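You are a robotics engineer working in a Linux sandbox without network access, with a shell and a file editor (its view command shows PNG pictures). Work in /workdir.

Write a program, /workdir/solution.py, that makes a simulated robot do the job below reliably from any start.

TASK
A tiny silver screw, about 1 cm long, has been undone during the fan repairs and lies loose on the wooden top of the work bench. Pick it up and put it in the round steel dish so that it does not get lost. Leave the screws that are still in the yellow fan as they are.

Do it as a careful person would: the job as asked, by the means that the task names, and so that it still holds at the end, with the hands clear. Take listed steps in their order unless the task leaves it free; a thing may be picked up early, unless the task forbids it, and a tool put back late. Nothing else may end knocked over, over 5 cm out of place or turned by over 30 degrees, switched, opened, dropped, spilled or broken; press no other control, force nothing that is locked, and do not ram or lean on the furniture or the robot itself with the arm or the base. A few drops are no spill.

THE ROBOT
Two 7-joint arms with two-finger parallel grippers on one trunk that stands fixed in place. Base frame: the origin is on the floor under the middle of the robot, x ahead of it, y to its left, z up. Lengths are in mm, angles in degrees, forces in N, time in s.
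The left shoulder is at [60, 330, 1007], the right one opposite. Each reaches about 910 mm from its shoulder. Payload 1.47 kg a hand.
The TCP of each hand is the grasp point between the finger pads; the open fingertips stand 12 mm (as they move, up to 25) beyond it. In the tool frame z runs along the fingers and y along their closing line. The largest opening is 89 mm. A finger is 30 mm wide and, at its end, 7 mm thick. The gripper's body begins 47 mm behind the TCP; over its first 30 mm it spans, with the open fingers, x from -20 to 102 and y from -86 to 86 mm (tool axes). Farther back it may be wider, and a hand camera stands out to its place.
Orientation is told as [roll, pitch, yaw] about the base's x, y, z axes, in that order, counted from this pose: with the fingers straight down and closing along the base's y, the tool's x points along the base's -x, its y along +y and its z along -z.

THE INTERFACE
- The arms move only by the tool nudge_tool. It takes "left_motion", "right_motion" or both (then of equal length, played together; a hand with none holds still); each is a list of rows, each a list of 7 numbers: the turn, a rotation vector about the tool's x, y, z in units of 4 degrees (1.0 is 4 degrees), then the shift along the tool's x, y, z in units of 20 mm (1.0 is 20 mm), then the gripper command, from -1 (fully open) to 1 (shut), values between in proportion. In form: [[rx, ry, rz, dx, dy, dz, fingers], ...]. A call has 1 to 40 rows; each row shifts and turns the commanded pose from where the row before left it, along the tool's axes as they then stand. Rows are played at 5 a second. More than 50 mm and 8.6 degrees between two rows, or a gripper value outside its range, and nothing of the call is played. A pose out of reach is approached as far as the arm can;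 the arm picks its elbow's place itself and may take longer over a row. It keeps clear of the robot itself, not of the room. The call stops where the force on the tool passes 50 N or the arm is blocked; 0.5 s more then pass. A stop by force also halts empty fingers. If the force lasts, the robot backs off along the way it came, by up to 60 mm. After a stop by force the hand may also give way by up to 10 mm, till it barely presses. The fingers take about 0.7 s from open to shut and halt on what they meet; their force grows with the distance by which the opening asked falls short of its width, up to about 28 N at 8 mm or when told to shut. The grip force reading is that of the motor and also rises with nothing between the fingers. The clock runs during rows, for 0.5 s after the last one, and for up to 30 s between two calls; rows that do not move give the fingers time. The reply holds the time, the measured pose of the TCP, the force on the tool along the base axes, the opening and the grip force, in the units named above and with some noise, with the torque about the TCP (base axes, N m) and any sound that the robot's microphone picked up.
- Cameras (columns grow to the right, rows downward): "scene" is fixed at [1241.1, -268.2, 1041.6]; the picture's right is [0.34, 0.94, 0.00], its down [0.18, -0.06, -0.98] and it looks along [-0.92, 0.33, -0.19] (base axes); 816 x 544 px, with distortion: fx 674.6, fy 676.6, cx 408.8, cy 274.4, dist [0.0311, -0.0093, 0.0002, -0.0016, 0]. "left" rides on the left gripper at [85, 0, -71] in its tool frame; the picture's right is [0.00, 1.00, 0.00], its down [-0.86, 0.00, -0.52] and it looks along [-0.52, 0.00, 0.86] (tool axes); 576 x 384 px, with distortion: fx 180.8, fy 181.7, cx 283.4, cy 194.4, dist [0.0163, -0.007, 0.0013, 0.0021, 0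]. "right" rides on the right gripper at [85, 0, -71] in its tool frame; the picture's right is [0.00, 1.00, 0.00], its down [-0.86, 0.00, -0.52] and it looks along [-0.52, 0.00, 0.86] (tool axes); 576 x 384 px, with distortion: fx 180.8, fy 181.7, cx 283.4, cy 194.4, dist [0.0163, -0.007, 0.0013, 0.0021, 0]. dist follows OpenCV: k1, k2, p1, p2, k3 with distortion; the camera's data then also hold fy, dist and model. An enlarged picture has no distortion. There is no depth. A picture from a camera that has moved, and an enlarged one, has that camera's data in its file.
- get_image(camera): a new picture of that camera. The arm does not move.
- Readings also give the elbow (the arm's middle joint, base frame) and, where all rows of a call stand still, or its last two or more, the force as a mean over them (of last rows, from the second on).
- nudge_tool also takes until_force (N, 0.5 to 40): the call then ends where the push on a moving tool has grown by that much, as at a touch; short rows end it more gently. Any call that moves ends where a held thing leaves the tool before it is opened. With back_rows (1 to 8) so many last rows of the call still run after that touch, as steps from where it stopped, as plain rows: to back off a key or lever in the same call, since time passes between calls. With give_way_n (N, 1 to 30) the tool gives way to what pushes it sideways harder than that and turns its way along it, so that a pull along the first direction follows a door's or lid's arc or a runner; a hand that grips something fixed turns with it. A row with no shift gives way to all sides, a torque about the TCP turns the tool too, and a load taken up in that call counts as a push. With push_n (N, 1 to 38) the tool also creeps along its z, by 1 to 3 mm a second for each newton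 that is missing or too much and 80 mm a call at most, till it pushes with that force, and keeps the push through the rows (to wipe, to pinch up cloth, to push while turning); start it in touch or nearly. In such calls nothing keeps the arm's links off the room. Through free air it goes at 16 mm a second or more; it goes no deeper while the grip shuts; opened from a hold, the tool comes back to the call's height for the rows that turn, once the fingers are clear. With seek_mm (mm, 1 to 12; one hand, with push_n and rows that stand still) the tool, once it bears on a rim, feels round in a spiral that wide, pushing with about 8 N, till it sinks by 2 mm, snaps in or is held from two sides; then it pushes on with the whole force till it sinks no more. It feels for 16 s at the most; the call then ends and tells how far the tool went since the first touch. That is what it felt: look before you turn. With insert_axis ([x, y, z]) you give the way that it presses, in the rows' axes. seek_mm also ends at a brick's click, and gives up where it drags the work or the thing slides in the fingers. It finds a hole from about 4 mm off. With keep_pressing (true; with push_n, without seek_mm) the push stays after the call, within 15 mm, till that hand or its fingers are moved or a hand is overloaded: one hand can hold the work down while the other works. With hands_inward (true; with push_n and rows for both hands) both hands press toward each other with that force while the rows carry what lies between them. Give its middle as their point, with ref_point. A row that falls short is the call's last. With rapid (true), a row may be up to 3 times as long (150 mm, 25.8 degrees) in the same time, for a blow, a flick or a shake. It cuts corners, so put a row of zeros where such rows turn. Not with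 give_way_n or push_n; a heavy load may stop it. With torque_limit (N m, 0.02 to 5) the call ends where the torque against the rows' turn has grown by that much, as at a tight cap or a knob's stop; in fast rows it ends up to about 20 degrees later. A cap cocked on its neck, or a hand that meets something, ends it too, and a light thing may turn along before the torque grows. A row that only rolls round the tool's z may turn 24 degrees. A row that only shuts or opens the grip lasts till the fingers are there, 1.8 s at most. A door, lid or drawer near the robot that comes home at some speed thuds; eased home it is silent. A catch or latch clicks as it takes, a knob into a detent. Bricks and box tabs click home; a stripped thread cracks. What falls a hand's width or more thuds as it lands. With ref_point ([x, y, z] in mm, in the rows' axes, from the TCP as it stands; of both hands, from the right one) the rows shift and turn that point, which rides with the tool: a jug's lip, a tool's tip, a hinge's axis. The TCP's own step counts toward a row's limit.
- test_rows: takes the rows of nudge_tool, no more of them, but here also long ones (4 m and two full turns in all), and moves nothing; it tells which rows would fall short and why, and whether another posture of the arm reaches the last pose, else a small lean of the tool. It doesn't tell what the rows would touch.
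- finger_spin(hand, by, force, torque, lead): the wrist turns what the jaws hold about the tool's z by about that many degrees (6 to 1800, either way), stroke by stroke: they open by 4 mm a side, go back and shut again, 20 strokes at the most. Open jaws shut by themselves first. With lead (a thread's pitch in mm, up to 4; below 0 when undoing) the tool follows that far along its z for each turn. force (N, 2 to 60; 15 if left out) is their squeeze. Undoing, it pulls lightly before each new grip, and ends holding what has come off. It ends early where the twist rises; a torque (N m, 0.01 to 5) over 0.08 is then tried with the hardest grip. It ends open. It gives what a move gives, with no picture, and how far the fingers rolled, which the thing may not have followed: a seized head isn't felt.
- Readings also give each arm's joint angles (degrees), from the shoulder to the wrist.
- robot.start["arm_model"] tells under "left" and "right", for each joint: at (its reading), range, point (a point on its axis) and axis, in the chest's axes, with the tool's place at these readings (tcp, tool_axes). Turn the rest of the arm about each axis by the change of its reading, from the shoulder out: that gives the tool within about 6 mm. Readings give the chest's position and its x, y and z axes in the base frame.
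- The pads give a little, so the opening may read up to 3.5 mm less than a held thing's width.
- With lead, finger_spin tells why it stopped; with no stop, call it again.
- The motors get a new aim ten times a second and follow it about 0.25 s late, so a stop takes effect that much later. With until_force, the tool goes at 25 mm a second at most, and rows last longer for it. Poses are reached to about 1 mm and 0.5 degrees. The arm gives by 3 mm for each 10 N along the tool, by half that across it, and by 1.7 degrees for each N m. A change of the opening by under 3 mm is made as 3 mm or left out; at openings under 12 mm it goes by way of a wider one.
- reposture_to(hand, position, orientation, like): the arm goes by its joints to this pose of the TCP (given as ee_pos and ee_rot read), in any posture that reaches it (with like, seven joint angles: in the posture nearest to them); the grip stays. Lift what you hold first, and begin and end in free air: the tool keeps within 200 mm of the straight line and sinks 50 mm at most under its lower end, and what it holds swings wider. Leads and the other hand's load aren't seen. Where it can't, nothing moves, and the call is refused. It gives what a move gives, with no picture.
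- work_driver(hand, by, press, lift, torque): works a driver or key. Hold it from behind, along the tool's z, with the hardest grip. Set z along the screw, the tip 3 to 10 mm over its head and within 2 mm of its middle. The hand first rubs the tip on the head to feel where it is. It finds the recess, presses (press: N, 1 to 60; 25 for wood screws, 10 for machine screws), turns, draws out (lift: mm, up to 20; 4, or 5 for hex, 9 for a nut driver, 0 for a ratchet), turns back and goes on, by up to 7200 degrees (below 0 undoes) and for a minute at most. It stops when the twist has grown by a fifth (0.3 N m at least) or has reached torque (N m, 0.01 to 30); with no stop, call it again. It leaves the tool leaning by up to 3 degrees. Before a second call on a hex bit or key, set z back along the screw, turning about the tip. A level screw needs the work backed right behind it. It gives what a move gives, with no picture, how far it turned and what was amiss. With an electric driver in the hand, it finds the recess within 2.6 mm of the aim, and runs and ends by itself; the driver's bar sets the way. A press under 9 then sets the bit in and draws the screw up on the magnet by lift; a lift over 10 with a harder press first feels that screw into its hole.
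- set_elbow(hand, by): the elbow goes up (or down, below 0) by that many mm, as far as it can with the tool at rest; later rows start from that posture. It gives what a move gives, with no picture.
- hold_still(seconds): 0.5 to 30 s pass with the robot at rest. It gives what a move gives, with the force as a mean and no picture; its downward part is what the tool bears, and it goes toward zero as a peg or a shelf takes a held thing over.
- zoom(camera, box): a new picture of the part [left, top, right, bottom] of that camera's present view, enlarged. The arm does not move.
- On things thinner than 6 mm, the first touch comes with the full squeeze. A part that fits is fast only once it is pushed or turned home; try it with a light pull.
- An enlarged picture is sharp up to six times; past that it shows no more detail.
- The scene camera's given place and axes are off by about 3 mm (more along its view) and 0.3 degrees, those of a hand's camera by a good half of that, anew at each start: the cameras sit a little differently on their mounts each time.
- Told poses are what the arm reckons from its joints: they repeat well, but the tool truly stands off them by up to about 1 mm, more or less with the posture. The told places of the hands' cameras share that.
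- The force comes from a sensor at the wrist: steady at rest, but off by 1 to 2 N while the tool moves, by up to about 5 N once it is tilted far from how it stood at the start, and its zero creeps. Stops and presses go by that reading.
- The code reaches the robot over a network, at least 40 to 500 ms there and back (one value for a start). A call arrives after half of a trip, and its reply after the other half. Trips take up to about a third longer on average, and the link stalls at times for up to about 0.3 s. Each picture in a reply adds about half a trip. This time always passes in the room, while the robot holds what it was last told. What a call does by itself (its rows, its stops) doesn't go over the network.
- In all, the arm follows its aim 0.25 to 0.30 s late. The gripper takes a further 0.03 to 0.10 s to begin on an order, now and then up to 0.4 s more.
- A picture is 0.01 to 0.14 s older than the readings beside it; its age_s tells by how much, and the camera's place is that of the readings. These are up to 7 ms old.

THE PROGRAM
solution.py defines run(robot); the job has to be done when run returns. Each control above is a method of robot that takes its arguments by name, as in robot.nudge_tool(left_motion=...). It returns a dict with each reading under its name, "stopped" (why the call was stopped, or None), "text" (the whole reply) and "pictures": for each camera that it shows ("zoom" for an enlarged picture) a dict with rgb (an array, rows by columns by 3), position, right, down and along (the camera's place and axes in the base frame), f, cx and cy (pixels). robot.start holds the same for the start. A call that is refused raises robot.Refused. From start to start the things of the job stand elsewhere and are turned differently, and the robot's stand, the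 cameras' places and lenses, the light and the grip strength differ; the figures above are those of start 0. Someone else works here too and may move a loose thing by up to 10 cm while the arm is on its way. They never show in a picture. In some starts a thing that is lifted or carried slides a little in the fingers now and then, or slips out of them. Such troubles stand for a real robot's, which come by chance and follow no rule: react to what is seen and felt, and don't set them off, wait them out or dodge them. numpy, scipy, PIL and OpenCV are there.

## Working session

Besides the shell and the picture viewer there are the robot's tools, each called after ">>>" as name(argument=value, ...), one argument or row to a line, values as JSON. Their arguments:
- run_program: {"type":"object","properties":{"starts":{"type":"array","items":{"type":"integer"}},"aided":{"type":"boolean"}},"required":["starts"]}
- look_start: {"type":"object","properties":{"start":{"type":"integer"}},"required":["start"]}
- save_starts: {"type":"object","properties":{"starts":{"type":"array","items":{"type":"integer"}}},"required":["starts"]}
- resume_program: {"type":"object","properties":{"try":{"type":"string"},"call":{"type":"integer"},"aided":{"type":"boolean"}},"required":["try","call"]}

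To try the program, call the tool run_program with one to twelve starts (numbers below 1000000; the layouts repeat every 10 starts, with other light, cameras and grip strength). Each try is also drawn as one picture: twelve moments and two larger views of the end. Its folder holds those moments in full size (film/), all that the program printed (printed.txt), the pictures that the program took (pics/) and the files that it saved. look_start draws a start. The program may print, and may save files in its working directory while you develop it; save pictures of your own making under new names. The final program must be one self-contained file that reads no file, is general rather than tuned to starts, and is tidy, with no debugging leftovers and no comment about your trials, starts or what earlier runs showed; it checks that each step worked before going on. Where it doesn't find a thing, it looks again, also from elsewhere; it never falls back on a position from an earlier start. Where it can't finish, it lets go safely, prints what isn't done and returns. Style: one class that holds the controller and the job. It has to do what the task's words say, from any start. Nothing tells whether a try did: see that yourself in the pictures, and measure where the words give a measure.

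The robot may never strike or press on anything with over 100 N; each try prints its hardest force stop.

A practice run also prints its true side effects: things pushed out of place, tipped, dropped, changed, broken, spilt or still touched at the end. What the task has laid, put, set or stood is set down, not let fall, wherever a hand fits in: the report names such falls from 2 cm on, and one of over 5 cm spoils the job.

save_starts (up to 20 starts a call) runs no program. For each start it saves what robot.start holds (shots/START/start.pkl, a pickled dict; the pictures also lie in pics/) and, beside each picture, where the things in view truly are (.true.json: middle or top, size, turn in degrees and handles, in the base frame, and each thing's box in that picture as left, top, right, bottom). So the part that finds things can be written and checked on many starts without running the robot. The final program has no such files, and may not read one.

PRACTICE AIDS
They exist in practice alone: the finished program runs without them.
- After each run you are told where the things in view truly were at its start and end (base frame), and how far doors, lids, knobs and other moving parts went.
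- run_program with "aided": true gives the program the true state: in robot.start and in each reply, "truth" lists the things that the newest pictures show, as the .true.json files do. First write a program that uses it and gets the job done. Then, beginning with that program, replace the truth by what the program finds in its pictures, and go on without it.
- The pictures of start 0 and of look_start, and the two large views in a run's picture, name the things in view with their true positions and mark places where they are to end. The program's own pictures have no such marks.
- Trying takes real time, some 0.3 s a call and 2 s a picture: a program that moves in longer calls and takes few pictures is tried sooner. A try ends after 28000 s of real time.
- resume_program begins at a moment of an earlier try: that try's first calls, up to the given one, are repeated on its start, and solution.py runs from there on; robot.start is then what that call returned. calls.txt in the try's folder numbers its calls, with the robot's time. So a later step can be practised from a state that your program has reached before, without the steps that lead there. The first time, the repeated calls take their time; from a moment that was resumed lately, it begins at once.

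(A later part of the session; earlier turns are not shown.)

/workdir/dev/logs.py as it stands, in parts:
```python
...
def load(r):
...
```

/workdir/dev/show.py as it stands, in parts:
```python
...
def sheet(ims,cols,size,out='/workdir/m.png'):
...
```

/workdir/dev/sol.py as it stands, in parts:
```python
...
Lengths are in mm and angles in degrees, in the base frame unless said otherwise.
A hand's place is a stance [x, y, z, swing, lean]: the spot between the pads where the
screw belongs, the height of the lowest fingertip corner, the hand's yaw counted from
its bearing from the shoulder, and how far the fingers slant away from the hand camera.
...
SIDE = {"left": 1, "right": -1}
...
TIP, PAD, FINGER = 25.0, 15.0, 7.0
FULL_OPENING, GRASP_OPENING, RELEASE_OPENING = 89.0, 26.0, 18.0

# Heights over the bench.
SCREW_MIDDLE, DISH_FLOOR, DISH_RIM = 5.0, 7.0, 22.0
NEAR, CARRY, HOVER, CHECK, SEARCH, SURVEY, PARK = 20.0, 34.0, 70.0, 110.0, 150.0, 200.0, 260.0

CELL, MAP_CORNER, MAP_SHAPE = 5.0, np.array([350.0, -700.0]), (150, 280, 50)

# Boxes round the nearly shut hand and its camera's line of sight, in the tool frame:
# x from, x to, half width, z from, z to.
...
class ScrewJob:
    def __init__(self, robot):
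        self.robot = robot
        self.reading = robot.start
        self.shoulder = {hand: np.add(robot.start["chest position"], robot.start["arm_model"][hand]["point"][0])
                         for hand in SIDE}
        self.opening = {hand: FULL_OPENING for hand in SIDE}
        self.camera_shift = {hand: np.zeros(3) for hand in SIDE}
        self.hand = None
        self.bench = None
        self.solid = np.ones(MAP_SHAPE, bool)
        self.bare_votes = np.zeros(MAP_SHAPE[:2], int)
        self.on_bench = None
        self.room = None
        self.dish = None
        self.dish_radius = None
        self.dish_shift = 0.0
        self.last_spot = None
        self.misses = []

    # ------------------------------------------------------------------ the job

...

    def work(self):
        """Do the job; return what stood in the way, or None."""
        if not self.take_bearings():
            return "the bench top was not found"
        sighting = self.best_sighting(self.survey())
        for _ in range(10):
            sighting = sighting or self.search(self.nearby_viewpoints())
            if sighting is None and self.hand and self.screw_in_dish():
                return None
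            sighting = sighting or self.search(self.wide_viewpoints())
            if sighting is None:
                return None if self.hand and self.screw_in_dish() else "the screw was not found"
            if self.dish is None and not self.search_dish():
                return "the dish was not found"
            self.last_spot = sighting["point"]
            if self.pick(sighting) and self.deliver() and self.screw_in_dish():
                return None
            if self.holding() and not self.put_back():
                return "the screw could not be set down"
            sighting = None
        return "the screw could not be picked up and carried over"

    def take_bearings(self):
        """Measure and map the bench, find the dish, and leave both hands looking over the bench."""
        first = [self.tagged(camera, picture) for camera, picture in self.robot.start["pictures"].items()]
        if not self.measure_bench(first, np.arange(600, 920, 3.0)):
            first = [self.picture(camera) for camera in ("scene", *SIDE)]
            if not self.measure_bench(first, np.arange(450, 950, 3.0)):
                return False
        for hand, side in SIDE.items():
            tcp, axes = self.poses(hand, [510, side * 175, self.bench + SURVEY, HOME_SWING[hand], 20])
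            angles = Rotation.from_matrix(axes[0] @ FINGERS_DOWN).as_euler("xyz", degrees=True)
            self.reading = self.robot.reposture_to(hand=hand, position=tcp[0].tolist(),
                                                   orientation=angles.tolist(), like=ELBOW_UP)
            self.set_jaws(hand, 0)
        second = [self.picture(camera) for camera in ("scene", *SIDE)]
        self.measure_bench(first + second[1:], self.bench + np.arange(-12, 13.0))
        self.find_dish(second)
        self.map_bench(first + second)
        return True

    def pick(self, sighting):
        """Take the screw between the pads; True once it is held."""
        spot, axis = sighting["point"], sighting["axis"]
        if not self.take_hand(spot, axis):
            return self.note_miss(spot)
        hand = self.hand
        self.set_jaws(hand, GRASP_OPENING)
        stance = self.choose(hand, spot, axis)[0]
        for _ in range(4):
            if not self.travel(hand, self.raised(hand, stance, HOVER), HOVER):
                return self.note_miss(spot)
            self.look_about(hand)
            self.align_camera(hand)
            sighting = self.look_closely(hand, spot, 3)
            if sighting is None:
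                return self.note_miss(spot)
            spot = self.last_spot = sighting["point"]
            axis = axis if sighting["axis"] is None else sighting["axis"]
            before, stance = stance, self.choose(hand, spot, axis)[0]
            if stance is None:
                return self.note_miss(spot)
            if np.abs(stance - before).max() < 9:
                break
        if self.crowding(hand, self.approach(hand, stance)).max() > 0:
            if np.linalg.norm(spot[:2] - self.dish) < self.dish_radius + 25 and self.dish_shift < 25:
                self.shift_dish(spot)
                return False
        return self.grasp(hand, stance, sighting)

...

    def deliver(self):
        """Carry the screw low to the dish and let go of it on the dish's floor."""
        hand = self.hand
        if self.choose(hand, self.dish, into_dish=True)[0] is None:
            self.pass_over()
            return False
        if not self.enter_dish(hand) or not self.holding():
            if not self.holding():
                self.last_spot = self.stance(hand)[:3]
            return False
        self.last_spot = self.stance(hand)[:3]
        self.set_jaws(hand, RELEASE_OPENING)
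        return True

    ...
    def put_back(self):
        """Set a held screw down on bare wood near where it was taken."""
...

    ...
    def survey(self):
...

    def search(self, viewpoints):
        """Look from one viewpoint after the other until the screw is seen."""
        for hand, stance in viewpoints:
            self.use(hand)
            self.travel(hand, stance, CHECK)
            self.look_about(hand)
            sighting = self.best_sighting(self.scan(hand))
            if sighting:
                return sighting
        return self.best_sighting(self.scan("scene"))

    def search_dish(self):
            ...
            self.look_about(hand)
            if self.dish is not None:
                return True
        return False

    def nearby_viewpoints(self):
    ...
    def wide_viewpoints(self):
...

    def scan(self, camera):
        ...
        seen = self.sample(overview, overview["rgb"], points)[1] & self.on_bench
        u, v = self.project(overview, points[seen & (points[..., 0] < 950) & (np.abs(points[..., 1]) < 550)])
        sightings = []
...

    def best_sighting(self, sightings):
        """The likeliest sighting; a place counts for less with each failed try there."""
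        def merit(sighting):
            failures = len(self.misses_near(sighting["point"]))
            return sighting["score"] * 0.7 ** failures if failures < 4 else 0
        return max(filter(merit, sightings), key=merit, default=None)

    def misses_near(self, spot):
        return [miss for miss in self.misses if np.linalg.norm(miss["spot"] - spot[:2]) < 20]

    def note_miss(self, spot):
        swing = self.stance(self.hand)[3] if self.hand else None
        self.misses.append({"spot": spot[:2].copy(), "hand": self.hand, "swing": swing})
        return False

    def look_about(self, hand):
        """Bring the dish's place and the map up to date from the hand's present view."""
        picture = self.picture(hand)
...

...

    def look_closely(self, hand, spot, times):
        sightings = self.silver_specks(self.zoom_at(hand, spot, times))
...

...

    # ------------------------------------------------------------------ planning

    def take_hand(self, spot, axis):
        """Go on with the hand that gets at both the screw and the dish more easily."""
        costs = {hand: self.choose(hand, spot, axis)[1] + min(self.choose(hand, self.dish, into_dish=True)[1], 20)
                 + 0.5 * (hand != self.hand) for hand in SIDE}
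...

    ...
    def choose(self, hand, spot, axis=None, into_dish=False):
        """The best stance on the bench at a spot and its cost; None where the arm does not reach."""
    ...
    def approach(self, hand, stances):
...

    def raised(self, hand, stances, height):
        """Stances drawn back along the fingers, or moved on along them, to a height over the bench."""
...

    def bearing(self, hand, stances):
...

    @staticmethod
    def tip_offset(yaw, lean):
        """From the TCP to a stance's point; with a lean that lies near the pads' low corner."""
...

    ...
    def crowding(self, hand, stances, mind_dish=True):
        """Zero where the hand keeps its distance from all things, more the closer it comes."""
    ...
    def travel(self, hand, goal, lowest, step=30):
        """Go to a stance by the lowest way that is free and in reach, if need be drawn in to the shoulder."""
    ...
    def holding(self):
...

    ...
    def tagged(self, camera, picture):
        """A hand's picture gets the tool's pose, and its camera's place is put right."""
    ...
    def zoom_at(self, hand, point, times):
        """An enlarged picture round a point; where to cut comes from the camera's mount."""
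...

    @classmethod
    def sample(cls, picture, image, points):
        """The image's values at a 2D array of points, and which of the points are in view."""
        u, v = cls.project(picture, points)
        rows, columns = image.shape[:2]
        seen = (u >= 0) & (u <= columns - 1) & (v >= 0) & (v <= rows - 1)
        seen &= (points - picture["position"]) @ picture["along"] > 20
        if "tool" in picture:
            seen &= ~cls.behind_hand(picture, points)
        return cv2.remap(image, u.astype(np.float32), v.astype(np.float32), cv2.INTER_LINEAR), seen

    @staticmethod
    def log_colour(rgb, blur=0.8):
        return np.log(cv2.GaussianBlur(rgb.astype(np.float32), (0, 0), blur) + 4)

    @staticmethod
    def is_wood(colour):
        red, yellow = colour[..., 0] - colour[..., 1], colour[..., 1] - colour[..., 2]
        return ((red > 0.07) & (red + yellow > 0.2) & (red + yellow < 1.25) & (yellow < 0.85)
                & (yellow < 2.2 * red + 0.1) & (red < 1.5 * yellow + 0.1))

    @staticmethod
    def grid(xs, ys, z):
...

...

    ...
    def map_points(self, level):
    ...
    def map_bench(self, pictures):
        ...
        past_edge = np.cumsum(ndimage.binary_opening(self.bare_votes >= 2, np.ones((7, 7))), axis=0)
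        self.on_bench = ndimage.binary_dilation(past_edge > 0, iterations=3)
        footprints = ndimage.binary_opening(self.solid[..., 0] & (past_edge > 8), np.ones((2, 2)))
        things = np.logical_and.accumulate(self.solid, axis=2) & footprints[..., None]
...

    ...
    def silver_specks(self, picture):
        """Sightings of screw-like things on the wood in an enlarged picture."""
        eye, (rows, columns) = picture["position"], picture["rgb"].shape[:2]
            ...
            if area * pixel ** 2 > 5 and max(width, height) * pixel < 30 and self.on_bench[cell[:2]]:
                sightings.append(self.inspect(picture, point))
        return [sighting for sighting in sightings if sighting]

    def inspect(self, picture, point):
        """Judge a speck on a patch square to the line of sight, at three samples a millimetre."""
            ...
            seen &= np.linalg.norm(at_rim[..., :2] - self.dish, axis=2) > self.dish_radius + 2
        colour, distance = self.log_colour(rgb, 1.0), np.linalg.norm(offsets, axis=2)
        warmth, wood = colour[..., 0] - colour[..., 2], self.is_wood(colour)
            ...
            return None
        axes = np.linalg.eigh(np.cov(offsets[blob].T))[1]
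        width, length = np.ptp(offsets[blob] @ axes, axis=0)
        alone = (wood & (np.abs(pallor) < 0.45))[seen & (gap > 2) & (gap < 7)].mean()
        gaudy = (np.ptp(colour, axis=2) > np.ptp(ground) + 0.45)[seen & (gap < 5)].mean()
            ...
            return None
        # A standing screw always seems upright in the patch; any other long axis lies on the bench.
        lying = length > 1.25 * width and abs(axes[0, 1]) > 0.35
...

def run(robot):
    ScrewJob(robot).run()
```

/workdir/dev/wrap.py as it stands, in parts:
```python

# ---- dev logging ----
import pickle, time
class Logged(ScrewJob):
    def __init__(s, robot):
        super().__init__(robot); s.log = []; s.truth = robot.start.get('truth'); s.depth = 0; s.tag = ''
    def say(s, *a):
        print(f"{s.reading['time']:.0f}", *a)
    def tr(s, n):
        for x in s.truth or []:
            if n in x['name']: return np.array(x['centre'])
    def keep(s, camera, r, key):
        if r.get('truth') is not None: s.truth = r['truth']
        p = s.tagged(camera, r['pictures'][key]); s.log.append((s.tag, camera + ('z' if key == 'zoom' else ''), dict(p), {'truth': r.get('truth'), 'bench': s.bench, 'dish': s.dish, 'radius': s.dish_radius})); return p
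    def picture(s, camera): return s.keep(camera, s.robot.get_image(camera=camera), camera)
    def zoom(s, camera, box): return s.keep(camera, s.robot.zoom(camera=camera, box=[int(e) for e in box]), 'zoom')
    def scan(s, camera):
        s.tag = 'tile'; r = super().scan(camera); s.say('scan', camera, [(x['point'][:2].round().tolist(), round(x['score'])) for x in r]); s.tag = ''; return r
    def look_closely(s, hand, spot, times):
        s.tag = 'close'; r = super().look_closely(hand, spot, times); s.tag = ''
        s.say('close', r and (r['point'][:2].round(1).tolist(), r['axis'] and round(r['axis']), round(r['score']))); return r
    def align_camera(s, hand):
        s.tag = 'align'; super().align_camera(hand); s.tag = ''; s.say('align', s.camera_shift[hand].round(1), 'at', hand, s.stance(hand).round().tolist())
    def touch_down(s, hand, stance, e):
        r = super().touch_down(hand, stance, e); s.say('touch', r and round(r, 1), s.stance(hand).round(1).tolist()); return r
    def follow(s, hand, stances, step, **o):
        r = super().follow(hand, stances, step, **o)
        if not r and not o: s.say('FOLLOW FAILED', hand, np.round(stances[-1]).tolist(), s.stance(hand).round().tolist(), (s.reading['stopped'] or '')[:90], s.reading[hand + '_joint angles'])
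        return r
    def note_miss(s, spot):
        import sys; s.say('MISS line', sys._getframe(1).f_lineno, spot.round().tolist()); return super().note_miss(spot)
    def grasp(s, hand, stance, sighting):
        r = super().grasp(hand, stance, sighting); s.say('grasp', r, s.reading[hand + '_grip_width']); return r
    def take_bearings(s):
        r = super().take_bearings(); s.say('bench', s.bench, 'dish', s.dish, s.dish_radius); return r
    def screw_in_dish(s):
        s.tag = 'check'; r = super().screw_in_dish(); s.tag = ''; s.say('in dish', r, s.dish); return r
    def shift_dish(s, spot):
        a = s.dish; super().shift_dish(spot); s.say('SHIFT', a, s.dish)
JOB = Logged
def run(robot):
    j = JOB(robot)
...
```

```bash
cd /workdir/dev && python3 - <<'E'
s=open('sol.py').read()
def rep(a,b,n=1):
    global s
    assert s.count(a)==n,(a,s.count(a))
    s=s.replace(a,b)
def between(a,b,new):
    global s
    i=s.index(a); j=s.index(b,i)
    s=s[:i]+new+s[j:]

rep('''A hand's place is a stance [x, y, z, swing, lean]: the spot between the pads where the
screw belongs, the height''','''A hand's place is a stance [x, y, z, swing, lean]: the spot between the pads where the
screw's head belongs, the height''')
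rep('''CELL, MAP_CORNER''','''# The screw's head and shank as rings (distance above the head's middle, radius), and the ways
# in which it can rest (yaw, tilt, height of the head): on its tip, on its head or on its side.
SCREW_PARTS = [[(1, 3.35), (-1, 3.35)], [(0, 1.35), (-9, 1.35), (-10.8, 0.3)]]
POSTURES = [(0, 0, 9.5), (0, 180, 1.0)] + [(yaw, 76, 3.4) for yaw in range(0, 360, 15)]

CELL, MAP_CORNER''')
rep('''        self.misses = []

    # ---''','''        self.letdowns = []
        self.misses = []

    # ---''')
between('    def work(self):','    def take_bearings(self):','''    def work(self):
        """Do the job; return what stood in the way, or None."""
        if not self.take_bearings():
            return "the bench top was not found"
        spot = self.best_sighting(self.survey())
        for _ in range(ATTEMPTS):
            if spot is None:
                spot = self.search(self.nearby_viewpoints())
            if spot is None and self.hand and self.screw_in_dish():
                return None
            if spot is None:
                spot = self.search(self.wide_viewpoints())
            if spot is None:
                return None if self.hand and self.screw_in_dish() else "the screw was not found"
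            if self.dish is None and not self.search_dish():
                return "the dish was not found"
            self.last_spot = spot
            if self.pick(spot) and self.deliver() and self.screw_in_dish():
                return None
            if self.holding() and not self.put_back():
                return "the screw could not be set down"
            spot = None
        return "the screw could not be picked up and carried over"

''')
rep('''GRASP_OPENING, RELEASE_OPENING = 89.0, 26.0, 18.0
''','''GRASP_OPENING, RELEASE_OPENING = 89.0, 26.0, 18.0
ATTEMPTS = 24
''')
between('    def pick(self, sighting):','    def deliver(self):','''    def pick(self, spot):
        """Take the screw between the pads; True once it is held."""
        if not self.take_hand(spot):
            return self.note_letdown(spot)
        hand = self.hand
        self.set_jaws(hand, GRASP_OPENING)
        stance = self.choose(hand, spot)[0]
        for _ in range(4):
            if not self.travel(hand, self.raised(hand, stance, HOVER), HOVER):
                return self.note_letdown(spot)
            self.look_about(hand)
            self.align_camera(hand)
            picture = self.zoom_at(hand, spot, 3)
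            specks = [point for _, point in self.silver_specks(picture)]
            if not specks:
                return self.note_letdown(spot)
            spot, axis, _ = self.fit_screw([picture], min(specks, key=lambda point: np.linalg.norm(point - spot)))
            self.last_spot = spot
            before, stance = stance, self.choose(hand, spot, axis)[0]
            if stance is None:
                return self.note_letdown(spot)
            if np.abs(stance - before).max() < 9:
                break
        if self.crowding(hand, self.approach(hand, stance)).max() > 0:
            if np.linalg.norm(spot[:2] - self.dish) < self.dish_radius + 25 and self.dish_shift < 25:
                self.shift_dish(spot)
                return False
        if self.grasp(hand, stance, [picture]):
            self.letdowns, self.misses = [], []
            return True
        self.misses.append({"spot": spot, "hand": hand, "swing": stance[3]})
        return False

    def grasp(self, hand, stance, pictures):
        """Come down round the screw, feel for the bench, centre the pads on its head and shut them."""
        if not self.follow(hand, [self.raised(hand, stance, HOVER), self.raised(hand, stance, NEAR)], 15):
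            return False
        if not self.aim(hand, stance, pictures) or not self.follow(hand, [self.raised(hand, stance, NEAR - 4)], 8):
            return False
        height = self.touch_down(hand, stance, 0)
        if height is None or abs(height) > 7:
            return False
        self.bench += height
        stance[2] = self.bench + 1
        if not self.follow(hand, [stance], 4) or not self.aim(hand, stance, pictures):
            return False
        # Unless the fingertips brush the bench, they ride up over a lying screw.
        self.follow(hand, [stance, stance - [0, 0, 1 + self.PRESS, 0, 0]], 3)
        self.set_jaws(hand, 0)
        if not self.holding():
            self.set_jaws(hand, GRASP_OPENING)
        return self.holding()

    def aim(self, hand, stance, pictures):
        """Set the stance on the screw's head, by one more picture; False if the screw has gone."""
        spot = np.append(stance[:2], self.bench + SCREW_MIDDLE)
        pictures.append(self.zoom_at(hand, spot, 4))
        head, _, fits = self.fit_screw(pictures, spot)
        stance[:2] = head[:2]
        return fits[-1] > 0.2

''')
rep('''    def __init__(self, robot):
        self.robot = robot''','''    PRESS = 1.0

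    def __init__(self, robot):
        self.robot = robot''')
rep('''            sighting = self.best_sighting(self.scan(hand))
            if sighting:
                return sighting
''','''            spot = self.best_sighting(self.scan(hand))
            if spot is not None:
                return spot
''')
rep('''points[seen & (points[..., 0] < 950) & (np.abs(points[..., 1]) < 550)])''','points[seen])')
between('    def best_sighting(self, sightings):','    def look_about(self, hand):','''    def best_sighting(self, sightings):
        """The likeliest place; it counts for less with each failure there, and not at all after four letdowns."""
        def merit(sighting):
            score, spot = sighting
            letdowns = sum(np.linalg.norm((place - spot)[:2]) < 20 for place in self.letdowns)
            return score * 0.7 ** letdowns * 0.85 ** len(self.misses_near(spot)) * (letdowns < 4)
        return max(filter(merit, sightings), key=merit, default=(0, None))[1]

    def misses_near(self, spot):
        return [miss for miss in self.misses if np.linalg.norm(miss["spot"][:2] - spot[:2]) < 20]

    def note_letdown(self, spot):
        """Remember a place that was out of reach or showed no screw from close by."""
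        self.letdowns.append(spot)
        return False

''')
between('    def look_closely(self, hand, spot, times):','    # ------------------------------------------------------------------ planning','')
rep('''    def take_hand(self, spot, axis):''','''    def take_hand(self, spot):''')
rep('''self.choose(hand, spot, axis)[1] + min''','''self.choose(hand, spot)[1] + min''')
rep('''        self.on_bench = ndimage.binary_dilation(past_edge > 0, iterations=3)
''','''        x, y = self.map_points(0)[..., :2].transpose(2, 0, 1)
        self.on_bench = ndimage.binary_dilation(past_edge > 0, iterations=3) & (x < 960) & (np.abs(y) < 560)
''')
rep('''    @staticmethod
    def log_colour(''','''    @classmethod
    def patch(cls, picture, point):
        """A small upright picture that looks straight at a point, where it has three pixels a millimetre."""
        distance = np.linalg.norm(point - picture["position"])
        along = (point - picture["position"]) / distance
        right = np.cross(along, [0, 0, 1.0]) / np.linalg.norm(along[:2])
        down = np.cross(along, right)
        points = point + PATCH_OFFSETS @ np.array([right, down])
        rgb, seen = cls.sample(picture, cv2.GaussianBlur(picture["rgb"].astype(np.float32), (0, 0), 0.7), points)
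        return {"rgb": rgb, "seen": seen, "points": points, "position": picture["position"],
                "right": right, "down": down, "along": along, "f": 3 * distance, "cx": 66, "cy": 66}

    @staticmethod
    def edges(image, soft):
        """Each pixel's edge direction, with the angle doubled so that light and dark sides count alike."""
        dy, dx = np.gradient(image, axis=(0, 1))
        doubled = np.atleast_3d((dx + 1j * dy) ** 2).sum(2)
        doubled /= np.abs(doubled) + soft ** 2
        return np.dstack([doubled.real, doubled.imag]).astype(np.float32)

    @staticmethod
    def log_colour(''')
rep('''CELL, MAP_CORNER, MAP_SHAPE = 5.0, np.array([350.0, -700.0]), (150, 280, 50)
''','''CELL, MAP_CORNER, MAP_SHAPE = 5.0, np.array([350.0, -700.0]), (150, 280, 50)
PATCH_OFFSETS = np.dstack(np.meshgrid(*[np.arange(-66, 67) / 3] * 2))
''')
rep('''"""Sightings of screw-like things on the wood in an enlarged picture."""''','''"""Sightings (score, place) of screw-like things on the wood in an enlarged picture."""''')
rep('''                sightings.append(self.inspect(picture, point))
        return [sighting for sighting in sightings if sighting]
''','''                sightings.append((self.likeness(self.patch(picture, point)) * (1 if "tool" in picture else 0.7), point))
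        return [sighting for sighting in sightings if sighting[0] > 0]
''')
between('    def inspect(self, picture, point):','        if self.dish is not None:\n            at_rim','''    def likeness(self, patch):
        """How much the speck in the middle of a patch looks like a loose silver screw."""
        eye, points, seen = patch["position"], patch["points"], patch["seen"]
''')
rep('''colour, distance = self.log_colour(rgb, 1.0), np.linalg.norm(offsets, axis=2)''','''colour, distance = self.log_colour(patch["rgb"], 1.0), np.linalg.norm(PATCH_OFFSETS, axis=2)''')
i=s.index('    def likeness'); head,tail=s[:i],s[i:]
tail=tail.replace('return None','return 0')
s=head+tail
rep('''        axes = np.linalg.eigh(np.cov(offsets[blob].T))[1]
        width, length = np.ptp(offsets[blob] @ axes, axis=0)
''','''        width, length = np.ptp(PATCH_OFFSETS[blob] @ np.linalg.eigh(np.cov(PATCH_OFFSETS[blob].T))[1], axis=0)
''')
between('        # A standing screw always seems upright','def run(robot):','''        return alone ** 4 * min(silver, 0.85) * min(area, 35) * min(width, 5.5)

    def fit_screw(self, pictures, spot):
        """The head's place, the shank's bearing (None if upright) and how well that outline fits each picture."""
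        span = np.arange(-14, 14.1, 0.5)
        heads = [self.grid(spot[0] + span, spot[1] + span, self.bench + height) for _, _, height in POSTURES]
        fits = []
        for patch in (self.patch(picture, spot) for picture in pictures):
            edges = self.edges(self.log_colour(patch["rgb"]), 0.05) * patch["seen"][..., None]
            edges = np.pad(edges, ((40, 40), (40, 40), (0, 0)))
            matches = [cv2.matchTemplate(edges, self.outline(patch, yaw, tilt), cv2.TM_CCORR) for yaw, tilt, _ in POSTURES]
            fits.append([self.sample(patch, match, points)[0] for match, points in zip(matches, heads)])
        total = np.sum(fits, axis=0)
        posture, i, j = np.unravel_index(total.argmax(), total.shape)
        yaw, tilt, _ = POSTURES[posture]
        return heads[posture][i, j], (yaw if tilt % 180 else None), [fit[posture][i, j] for fit in fits]

    def outline(self, patch, yaw, tilt):
        """The edges that a screw turned this way would show in a patch, with its head in the middle."""
        view = np.array([patch["right"], patch["down"]]) @ Rotation.from_euler("ZY", [yaw, tilt], degrees=True).as_matrix()
        shape = np.zeros((81, 81), np.float32)
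        for part in SCREW_PARTS:
            rings = np.array([(r * np.cos(a), r * np.sin(a), z) for z, r in part for a in np.linspace(0, 2 * np.pi, 24)])
            corners = np.round((rings @ view.T * 3 + 40) * 16).astype(np.int32)
            cv2.fillConvexPoly(shape, cv2.convexHull(corners), 1, shift=4)
        edges = self.edges(cv2.GaussianBlur(shape, (0, 0), 1), 0.3)
        return edges / (np.linalg.norm(edges, axis=2).sum() ** 0.75 * 180 ** 0.25)


''')
open('sol.py','w').write(s)

open('wrap.py','w').write('''

# ---- dev logging ----
import pickle, time, sys
class Proxy:
    def __init__(s, robot): s._r = robot; s.n = 0
    def __getattr__(s, k):
        v = getattr(s._r, k)
        if k in ('start', 'Refused'): return v
        def call(**a):
            r = v(**a); s.n += 1
            f = max(np.linalg.norm(r.get(h + '_force', 0)) for h in SIDE)
            if f > 12 or (r['stopped'] and ('until_force' not in a or '50' in r['stopped'])):
                print(f"{r['time']:.0f} CALL {s.n} {k} in {sys._getframe(1).f_code.co_name}/{sys._getframe(2).f_code.co_name}/{sys._getframe(3).f_code.co_name} force {f:.0f}", (r['stopped'] or '')[:130])
            return r
        return call
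class Logged(ScrewJob):
    QUIET = ()
    def __init__(s, robot):
        super().__init__(Proxy(robot)); s.log = []; s.truth = robot.start.get('truth'); s.tag = ''
    def say(s, *a):
        if a[0] not in s.QUIET: print(f"{s.reading['time']:.0f}", *a)
    def screw(s):
        for x in s.truth or []:
            if 'spare fan' in x['name']: return x
    def keep(s, camera, r, key):
        if r.get('truth') is not None: s.truth = r['truth']
        p = s.tagged(camera, r['pictures'][key]); s.log.append((s.tag, camera + ('z' if key == 'zoom' else ''), dict(p), {'truth': r.get('truth'), 'bench': s.bench, 'dish': s.dish, 'radius': s.dish_radius})); return p
    def picture(s, camera): return s.keep(camera, s.robot.get_image(camera=camera), camera)
    def zoom(s, camera, box): return s.keep(camera, s.robot.zoom(camera=camera, box=[int(e) for e in box]), 'zoom')
    def tagging(s, tag, f, *a):
        old, s.tag = s.tag, tag; r = f(*a); s.tag = old; return r
    def scan(s, camera):
        r = s.tagging('tile', super().scan, camera); s.say('scan', camera, [(x[1][:2].round().tolist(), round(x[0])) for x in r]); return r
    def pick(s, spot): return s.tagging('close', super().pick, spot)
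    def fit_screw(s, pictures, spot):
        r = s.fit = super().fit_screw(pictures, spot); s.say('fit', r[0][:2].round(1).tolist(), round(r[0][2] - s.bench), r[1], np.round(np.float64(r[2]), 2).tolist()); return r
    def align_camera(s, hand):
        s.tagging('align', super().align_camera, hand); s.say('align', s.camera_shift[hand].round(1), 'at', hand, s.stance(hand).round().tolist())
    def touch_down(s, hand, stance, e):
        r = super().touch_down(hand, stance, e); s.say('touch', r and round(r, 1), hand, s.stance(hand).round().tolist()); return r
    def follow(s, hand, stances, step, **o):
        r = super().follow(hand, stances, step, **o)
        if not r and not o: s.say('FOLLOW FAILED', hand, np.round(stances[-1]).tolist(), s.stance(hand).round().tolist(), (s.reading['stopped'] or '')[:90], s.reading[hand + '_joint angles'])
        return r
    def note_letdown(s, spot):
        s.say('LETDOWN line', sys._getframe(1).f_lineno, spot.round().tolist()); return super().note_letdown(spot)
    def grasp(s, hand, stance, p):
        r = super().grasp(hand, stance, p); s.say('grasp', r, s.reading[hand + '_grip_width']); return r
    def take_bearings(s):
        r = super().take_bearings(); s.say('bench', s.bench, 'dish', s.dish, s.dish_radius); return r
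    def screw_in_dish(s):
        r = s.tagging('check', super().screw_in_dish); s.say('in dish', r, s.dish); return r
    def shift_dish(s, spot):
        a = s.dish; super().shift_dish(spot); s.say('SHIFT', a, s.dish)
JOB = Logged
def run(robot):
    j = JOB(robot)
    try: j.run()
    finally: pickle.dump(j.log, open('log.pkl', 'wb'))
''')
open('exp.py','w').write('''

class Exp(Logged):
    QUIET = ('align', 'scan', 'bench', 'fit', 'touch', 'grasp')
    def work(s):
        global LEANS
        s.take_bearings(); rng = np.random.default_rng(int(abs(s.robot.start['left_ee_pos'][0]) * 10) + 1)
        s.extra = 0; all_leans = LEANS
        spot = s.best_sighting(s.survey()); s.last_spot = spot
        home = None; out = []
        for n in range(26):
            if s.holding():
                h = s.hand; LEANS = all_leans
                if home is None: home = s.last_spot.copy(); home[0] = max(home[0], 600)
                st = s.choose(h, home)[0]
                s.follow(h, [s.raised(h, s.stance(h), 30)], 15); kept = s.holding(); print('   kept', kept, s.reading[h + '_grip_width'])
                s.travel(h, st + [0, 0, 30, 0, 0], 30); s.follow(h, [st + [0, 0, 11, 0, 0]], 10)
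                s.set_jaws(h, 26); s.reading = s.robot.hold_still(seconds=1); s.follow(h, [st + [0, 0, 70, 0, 0]], 20)
            if n:
                s.picture(s.hand); t = s.screw()
                if t is None: s.picture('scene'); t = s.screw()
                spot = np.array([*t['centre'][:2], s.bench + 5.])
                LEANS = np.array([rng.choice([-25, -20, -15, 15, 20])]); s.extra = rng.uniform(-5, 5); s.PRESS = rng.choice([1.0, 1.0, -0.5])
            s.f = None
            ok = s.pick(spot)
            if s.f is not None:
                h = s.hand; st = s.stance(h); yaw = s.bearing(h, st) + st[3]; t = s.screw()
                print('TRIAL lean', round(st[4]), 'press', s.PRESS, 'inset %.1f' % s.inset, 'rel', s.fit[1] is not None and round((s.fit[1] - yaw - 180 * (st[4] < 0) + 180) % 360 - 180), 'tilt', t and t['tilt'], 'F', s.f, '->', s.w)
            else: print('no trial')
            if not ok: s.follow(s.hand, [s.raised(s.hand, s.stance(s.hand), 70)], 20)
        LEANS = all_leans
    def aim(s, hand, stance, pictures):
        r = super().aim(hand, stance, pictures)
        if len(pictures) > 2:
            yaw = np.radians(s.bearing(hand, stance) + stance[3]); s.dirn = np.sign(stance[4]) * np.array([np.cos(yaw), np.sin(yaw)])
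            stance[:2] -= s.extra * s.dirn; s.f0 = s.reading[hand + '_force'][2]; s.armed = r
        return r
    armed = False
    def set_jaws(s, hand, opening):
        if s.armed and opening == 0:
            s.armed = False; st = s.stance(hand); f = s.reading[hand + '_force'][2] - s.f0
            s.inset = (s.fit[0][:2] - st[:2]) @ s.dirn + np.clip(2 / max(np.tan(np.radians(abs(st[4]))), 1e-3), 3.5, 15)
            super().set_jaws(hand, opening); s.f = (round(f, 1), round(s.reading[hand + '_force'][2] - s.f0, 1)); s.w = s.reading[hand + '_grip_width']
        else: super().set_jaws(hand, opening)
JOB = Exp
''')
E
cat sol.py wrap.py exp.py > ../solution.py && python3 -m py_compile ../solution.py && python3 - <<'E'
import pickle,numpy as np,sys,time
sys.path.insert(0,'/workdir/dev')
from sol import ScrewJob as S
j=S.__new__(S); j.on_bench=np.ones((150,280),bool)
L=pickle.load(open(f'/workdir/runs/007_start35/log.pkl','rb'))
for i in (28,68,87,122):
    m=L[i][3]; j.bench=760; j.dish=m['dish']; j.dish_radius=m['radius']
    sp=j.silver_specks(L[i][2]); t=time.time(); print(sp, j.fit_screw([L[k][2] for k in (i,i+1,i+2)],sp[0][1]),time.time()-t)
E
```

```text
[(np.float64(163.625), array([ 641.45305387, -303.21314319,  765.        ]))] (array([ 639.95305387, -302.71314319,  769.5       ]), None, [np.float32(0.5651975), np.float32(0.54799765), np.float32(0.53261787)]) 0.3321537971496582
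[(np.float64(113.5564977857298), array([774.01369965,  61.10906286, 765.        ]))] (array([775.01369965,  58.10906286, 763.4       ]), 285, [np.float32(0.4449999), np.float32(0.29553416), np.float32(0.44318148)]) 0.34118199348449707
[(np.float64(90.23331575225563), array([777.31510332,  67.10757199, 765.        ]))] (array([779.81510332,  62.60757199, 763.4       ]), 300, [np.float32(0.48367476), np.float32(0.58242667), np.float32(0.5485933)]) 0.3350260257720947
[(np.float64(109.0971508505335), array([781.12172756,  64.18171252, 765.        ]))] (array([784.12172756,  60.18171252, 763.4       ]), 300, [np.float32(0.36992598), np.float32(0.53303295), np.float32(0.5315445)]) 0.34769439697265625
```

>>> run_program(
  starts=[44,45,54],
  aided=true,
)

```text
start 44: the program crashed; ended at 486 s after 413 calls; force stops 1, the hardest at 50 N; side effects: none; picture: runs/008_start44/film.png
truly, at the start (base frame, mm): spare fan screw 1 middle [705.0, -258.0, 765.0], turned 105.0 degrees; screw dish middle [674.0, 20.0, 772.0], turned 100.0 degrees
truly, at the end (base frame, mm): 
truly, parts that move: tool drawer slides from 0 (shut) to 320 (open) mm: 0 at the start, 0 to 0 on the way, 0 at the end; spares drawer slides from 0 (shut) to 320 (open) mm: 0 at the start, 0 to 0 on the way, 0 at the end; desk fan impeller turns from 0 (shut) to 360 (open) degrees: -0 at the start, -0 to -0 on the way, -0 at the end; desk fan switch slides from 0 (shut) to 12 (open) mm: 0 at the start, 0 to 0 on the way, 0 at the end
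no trial
TRIAL lean -25 press 1.0 inset 1.2 rel 174 tilt 74 F (1.1, 2.2) -> 7.3
   kept True 7.3
TRIAL lean -20 press 1.0 inset 0.9 rel False tilt 180 F (2.6, 2.3) -> 7.3
   kept True 7.3
TRIAL lean -20 press -0.5 inset 9.6 rel 6 tilt 74 F (-0.1, -0.2) -> 0.0
TRIAL lean -15 press 1.0 inset 4.0 rel 178 tilt 74 F (1.5, 2.3) -> 6.7
   kept True 6.7
TRIAL lean -15 press 1.0 inset 8.7 rel -171 tilt 74 F (1.1, 2.5) -> 6.7
   kept True 6.7
TRIAL lean -25 press -0.5 inset 0.5 rel 174 tilt 74 F (0.0, 0.1) -> 6.7
   kept True 6.7
TRIAL lean 15 press 1.0 inset 2.6 rel False tilt 180 F (2.4, 4.3) -> 2.0
   kept True 2.0
TRIAL lean -15 press -0.5 inset 9.3 rel False tilt 180 F (-0.3, -0.3) -> 2.0
   kept True 2.0
TRIAL lean -20 press 1.0 inset 9.2 rel False tilt 180 F (2.1, 2.0) -> 2.0
   kept True 2.0
274 CALL 241 nudge_tool in set_jaws/set_jaws/grasp force 2 stopped in row 1 (right hand): the force on the tool passed its limit at 50 N (the readings are from after the stop); the commande
TRIAL lean -15 press 1.0 inset 5.6 rel False tilt 180 F (1.6, 2.6) -> 2.0
   kept True 2.0
TRIAL lean 20 press 1.0 inset 10.2 rel False tilt 180 F (2.4, 1.2) -> 2.0
   kept True 2.0
TRIAL lean -25 press -0.5 inset 2.7 rel False tilt 180 F (0.2, 2.8) -> 2.0
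   kept True 2.0
TRIAL lean 15 press -0.5 inset 3.9 rel False tilt 180 F (0.1, -0.2) -> 2.0
   kept True 2.0
TRIAL lean 20 press 1.0 inset 0.4 rel False tilt 180 F (2.1, 2.4) -> 6.7
   kept True 6.7
TRIAL lean 15 press 1.0 inset 9.7 rel -12 tilt 74 F (2.4, 5.1) -> 0.0
TRIAL lean -25 press -0.5 inset 6.7 rel -22 tilt 74 F (-0.2, 4.1) -> 0.0
TRIAL lean 15 press 1.0 inset 6.1 rel 173 tilt 74 F (1.8, 1.8) -> 7.3
   kept True 7.3
TRIAL lean -20 press -0.5 inset 9.9 rel False tilt 180 F (0.1, 0.2) -> 2.0
   kept True 2.0
Traceback (most recent call last):
  File "solution.py", line 891, in run
    try: j.run()
         ~~~~~^^
  File "solution.py", line 72, in run
    problem = self.work()
  File "solution.py", line 914, in work
    spot = np.array([*t['centre'][:2], s.bench + 5.])
                      ~^^^^^^^^^^
TypeError: 'NoneType' object is not subscriptable

start 45: the program crashed; ended at 322 s after 217 calls; force stops 0; side effects: none; picture: runs/008_start45/film.png
truly, at the start (base frame, mm): spare fan screw 1 middle [641.0, -302.0, 765.0], turned -90.0 degrees; screw dish middle [628.0, 169.0, 772.0], turned -79.0 degrees
truly, at the end (base frame, mm): 
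truly, parts that move: tool drawer slides from 0 (shut) to 320 (open) mm: 0 at the start, 0 to 0 on the way, 0 at the end; spares drawer slides from 0 (shut) to 320 (open) mm: 0 at the start, 0 to 0 on the way, 0 at the end; desk fan impeller turns from 0 (shut) to 360 (open) degrees: -0 at the start, -0 to -0 on the way, -0 at the end; desk fan switch slides from 0 (shut) to 12 (open) mm: 0 at the start, 0 to 0 on the way, 0 at the end
TRIAL lean 0 press 1.0 inset 15.0 rel False tilt 0 F (1.9, 2.4) -> 6.9
   kept True 6.9
TRIAL lean -25 press 1.0 inset 6.5 rel False tilt 0 F (1.8, 2.9) -> 7.3
   kept True 7.3
TRIAL lean 20 press -0.5 inset 6.6 rel False tilt 180 F (-0.3, -0.2) -> 2.0
   kept True 2.0
TRIAL lean -20 press 1.0 inset 4.7 rel False tilt 180 F (2.8, 2.5) -> 2.0
   kept True 2.0
TRIAL lean 15 press 1.0 inset 4.1 rel 163 tilt 74 F (1.5, 5.7) -> 0.0
TRIAL lean -25 press -0.5 inset 5.4 rel -167 tilt 75 F (-0.1, 2.4) -> 0.0
TRIAL lean -20 press -0.5 inset 2.4 rel -172 tilt 74 F (0.5, 1.5) -> 6.9
   kept True 6.9
TRIAL lean -25 press 1.0 inset 6.0 rel False tilt 180 F (2.2, 2.7) -> 2.0
   kept True 2.0
TRIAL lean -15 press -0.5 inset 11.5 rel False tilt 180 F (0.3, 0.1) -> 2.0
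312 CALL 210 nudge_tool in follow/follow/work force 1 stopped in row 4 (right hand): the held thing left the tool; the commanded pose is now the measured one
312 FOLLOW FAILED right [639.0, -282.0, 790.0, 95.0, -15.0] [639.0, -283.0, 790.0, 95.0, -15.0] stopped in row 4 (right hand): the held thing left the tool; the commanded pose is now the [52.3, 45.0, -52.2, 100.1, 24.6, 51.2, 74.6]
   kept False 0.0
Traceback (most recent call last):
  File "solution.py", line 891, in run
    try: j.run()
         ~~~~~^^
  File "solution.py", line 72, in run
    problem = self.work()
  File "solution.py", line 914, in work
    spot = np.array([*t['centre'][:2], s.bench + 5.])
                      ~^^^^^^^^^^
TypeError: 'NoneType' object is not subscriptable

start 54: the program ran to its end; ended at 542 s after 509 calls; force stops 0; side effects: none; picture: runs/008_start54/film.png
truly, at the start (base frame, mm): spare fan screw 1 middle [705.0, -258.0, 765.0], turned 105.0 degrees; screw dish middle [674.0, 20.0, 772.0], turned 100.0 degrees; spares drawer middle [722.0, -338.0, 644.0], slid to 0.0 (shut 0.0, open 320.0)
truly, at the end (base frame, mm): spare fan screw 1 middle [708.0, -242.0, 765.0], turned 81.0 degrees; screw dish middle [674.0, 20.0, 772.0], turned 100.0 degrees; desk fan screw 4 middle [869.0, -114.0, 792.0], turned 2.0 degrees; desk fan cord middle [932.0, -314.0, 784.0]; desk fan plug middle [942.0, -317.0, 767.0], turned 102.0 degrees; desk fan motor cage middle [943.0, -45.0, 843.0], turned 2.0 degrees; desk fan switch middle [936.0, -22.0, 905.0], slid to 0.0 (shut 0.0, open 12.0); desk fan impeller middle [943.0, -36.0, 797.0], turned to -0.0 degrees (shut 0.0, open 360.0); desk fan middle [943.0, -36.0, 776.0], turned 2.0 degrees
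truly, parts that move: spares drawer slides from 0 (shut) to 320 (open) mm: 0 at the start, 0 to 0 on the way, 0 at the end; tool drawer slides from 0 (shut) to 320 (open) mm: 0 at the start, 0 to 0 on the way, 0 at the end; desk fan impeller turns from 0 (shut) to 360 (open) degrees: -0 at the start, -0 to -0 on the way, -0 at the end; desk fan switch slides from 0 (shut) to 12 (open) mm: 0 at the start, 0 to 0 on the way, 0 at the end
TRIAL lean 0 press 1.0 inset 15.0 rel False tilt 0 F (2.0, 2.9) -> 7.2
   kept True 7.2
TRIAL lean 15 press 1.0 inset 2.4 rel False tilt 0 F (0.1, 2.2) -> 6.7
   kept True 6.7
TRIAL lean 15 press -0.5 inset 6.2 rel -6 tilt 75 F (0.2, 0.1) -> 6.7
   kept True 6.7
TRIAL lean -15 press 1.0 inset 3.1 rel -177 tilt 75 F (1.9, 2.0) -> 6.7
   kept True 6.7
TRIAL lean -25 press 1.0 inset 4.3 rel -156 tilt 73 F (1.8, 2.3) -> 7.2
   kept True 7.2
TRIAL lean -15 press 1.0 inset 2.9 rel False tilt 180 F (2.5, 3.2) -> 6.4
   kept True 1.9
164 LETDOWN line 140 [713.0, -279.0, 765.0]
no trial
TRIAL lean -25 press -0.5 inset 8.5 rel False tilt 74 F (0.1, 0.1) -> 6.7
   kept True 6.7
192 LETDOWN line 140 [715.0, -278.0, 765.0]
no trial
209 CALL 210 nudge_tool in set_jaws/set_jaws/grasp force 1 stopped in row 2 (right hand): the held thing left the tool; the commanded pose is now the measured one
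TRIAL lean -25 press -0.5 inset 6.7 rel -5 tilt 75 F (0.2, 0.5) -> 0.0
TRIAL lean -15 press 1.0 inset 11.5 rel 95 tilt 74 F (2.0, 3.2) -> 2.4
   kept True 2.4
242 LETDOWN line 140 [709.0, -256.0, 764.0]
no trial
246 LETDOWN line 140 [708.0, -263.0, 765.0]
no trial
TRIAL lean -15 press -0.5 inset 9.2 rel 4 tilt 75 F (0.1, 0.4) -> 6.7
   kept True 6.7
TRIAL lean -25 press -0.5 inset 2.9 rel 176 tilt 75 F (-0.2, -0.1) -> 6.7
   kept True 6.7
TRIAL lean -16 press 1.0 inset 7.5 rel False tilt 180 F (1.5, 3.0) -> 1.9
   kept True 1.9
TRIAL lean 20 press -0.5 inset 8.0 rel False tilt 180 F (0.6, 0.5) -> 1.9
   kept True 1.9
TRIAL lean -20 press -0.5 inset 2.9 rel False tilt 180 F (0.0, 2.5) -> 1.9
   kept True 1.9
no trial
TRIAL lean -20 press 1.0 inset 3.5 rel 176 tilt 75 F (2.2, 1.8) -> 6.7
   kept True 6.7
TRIAL lean -15 press -0.5 inset 4.3 rel 173 tilt 75 F (0.2, 0.3) -> 6.7
   kept True 6.7
TRIAL lean 15 press 1.0 inset 6.2 rel False tilt 180 F (1.8, 3.9) -> 1.9
   kept True 1.9
TRIAL lean -20 press 1.0 inset 3.7 rel 175 tilt 74 F (2.4, 2.2) -> 6.7
   kept True 6.7
TRIAL lean -20 press -0.5 inset 4.0 rel 173 tilt 75 F (0.4, 0.3) -> 6.7
   kept True 6.7
TRIAL lean -20 press 1.0 inset 8.1 rel False tilt 180 F (2.5, 3.6) -> 1.9
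   kept True 1.9
TRIAL lean -20 press -0.5 inset 7.1 rel False tilt 180 F (0.0, 0.2) -> 1.9
The screw is in the dish.
```

```bash
cd /workdir/dev && python3 - <<'E'
import pickle,numpy as np,cv2,sys
from show import sheet
from sol import ScrewJob as S
ims=[]
for r in ('44','45'):
    L=pickle.load(open(f'/workdir/runs/008_start{r}/log.pkl','rb'))
    for k in (-3,-2,-1): ims.append((f'{r} {k} {L[k][1]}',L[k][2]['rgb']))
L=pickle.load(open(f'/workdir/runs/008_start54/log.pkl','rb'))
j=S.__new__(S); j.on_bench=np.ones((150,280),bool)
for i,(tag,cam,p,m) in enumerate(L):
    if tag=='close' and 'z' in cam and L[i-1][0]=='align':
        j.bench=m['bench']; j.dish=m['dish']; j.dish_radius=m['radius']
        if not j.silver_specks(p):
            t=[x for x in m['truth'] if 'spare fan' in x['name']]
            print(i,t[0]['centre'],t[0]['tilt'],j.stance if 0 else '',j.fit_screw([p],np.array(t[0]['centre'])))
            ims.append((f'54 {i}',p['rgb']))
sheet(ims,3,(576,384))
E
```

```text
73 [713.0, -279.0, 763.0] 74  (array([ 711.5       , -273.        ,  761.21193701]), None, [np.float32(0.375965)])
83 [715.0, -278.0, 762.0] 75  (array([ 714.       , -272.       ,  763.7030314]), 105, [np.float32(0.41243708)])
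102 [708.0, -263.0, 762.0] 75  (array([ 707.5       , -257.5       ,  761.26956867]), None, [np.float32(0.40187144)])
106 [708.0, -263.0, 762.0] 75  (array([ 707.5       , -257.5       ,  761.26956867]), None, [np.float32(0.40781766)])
```

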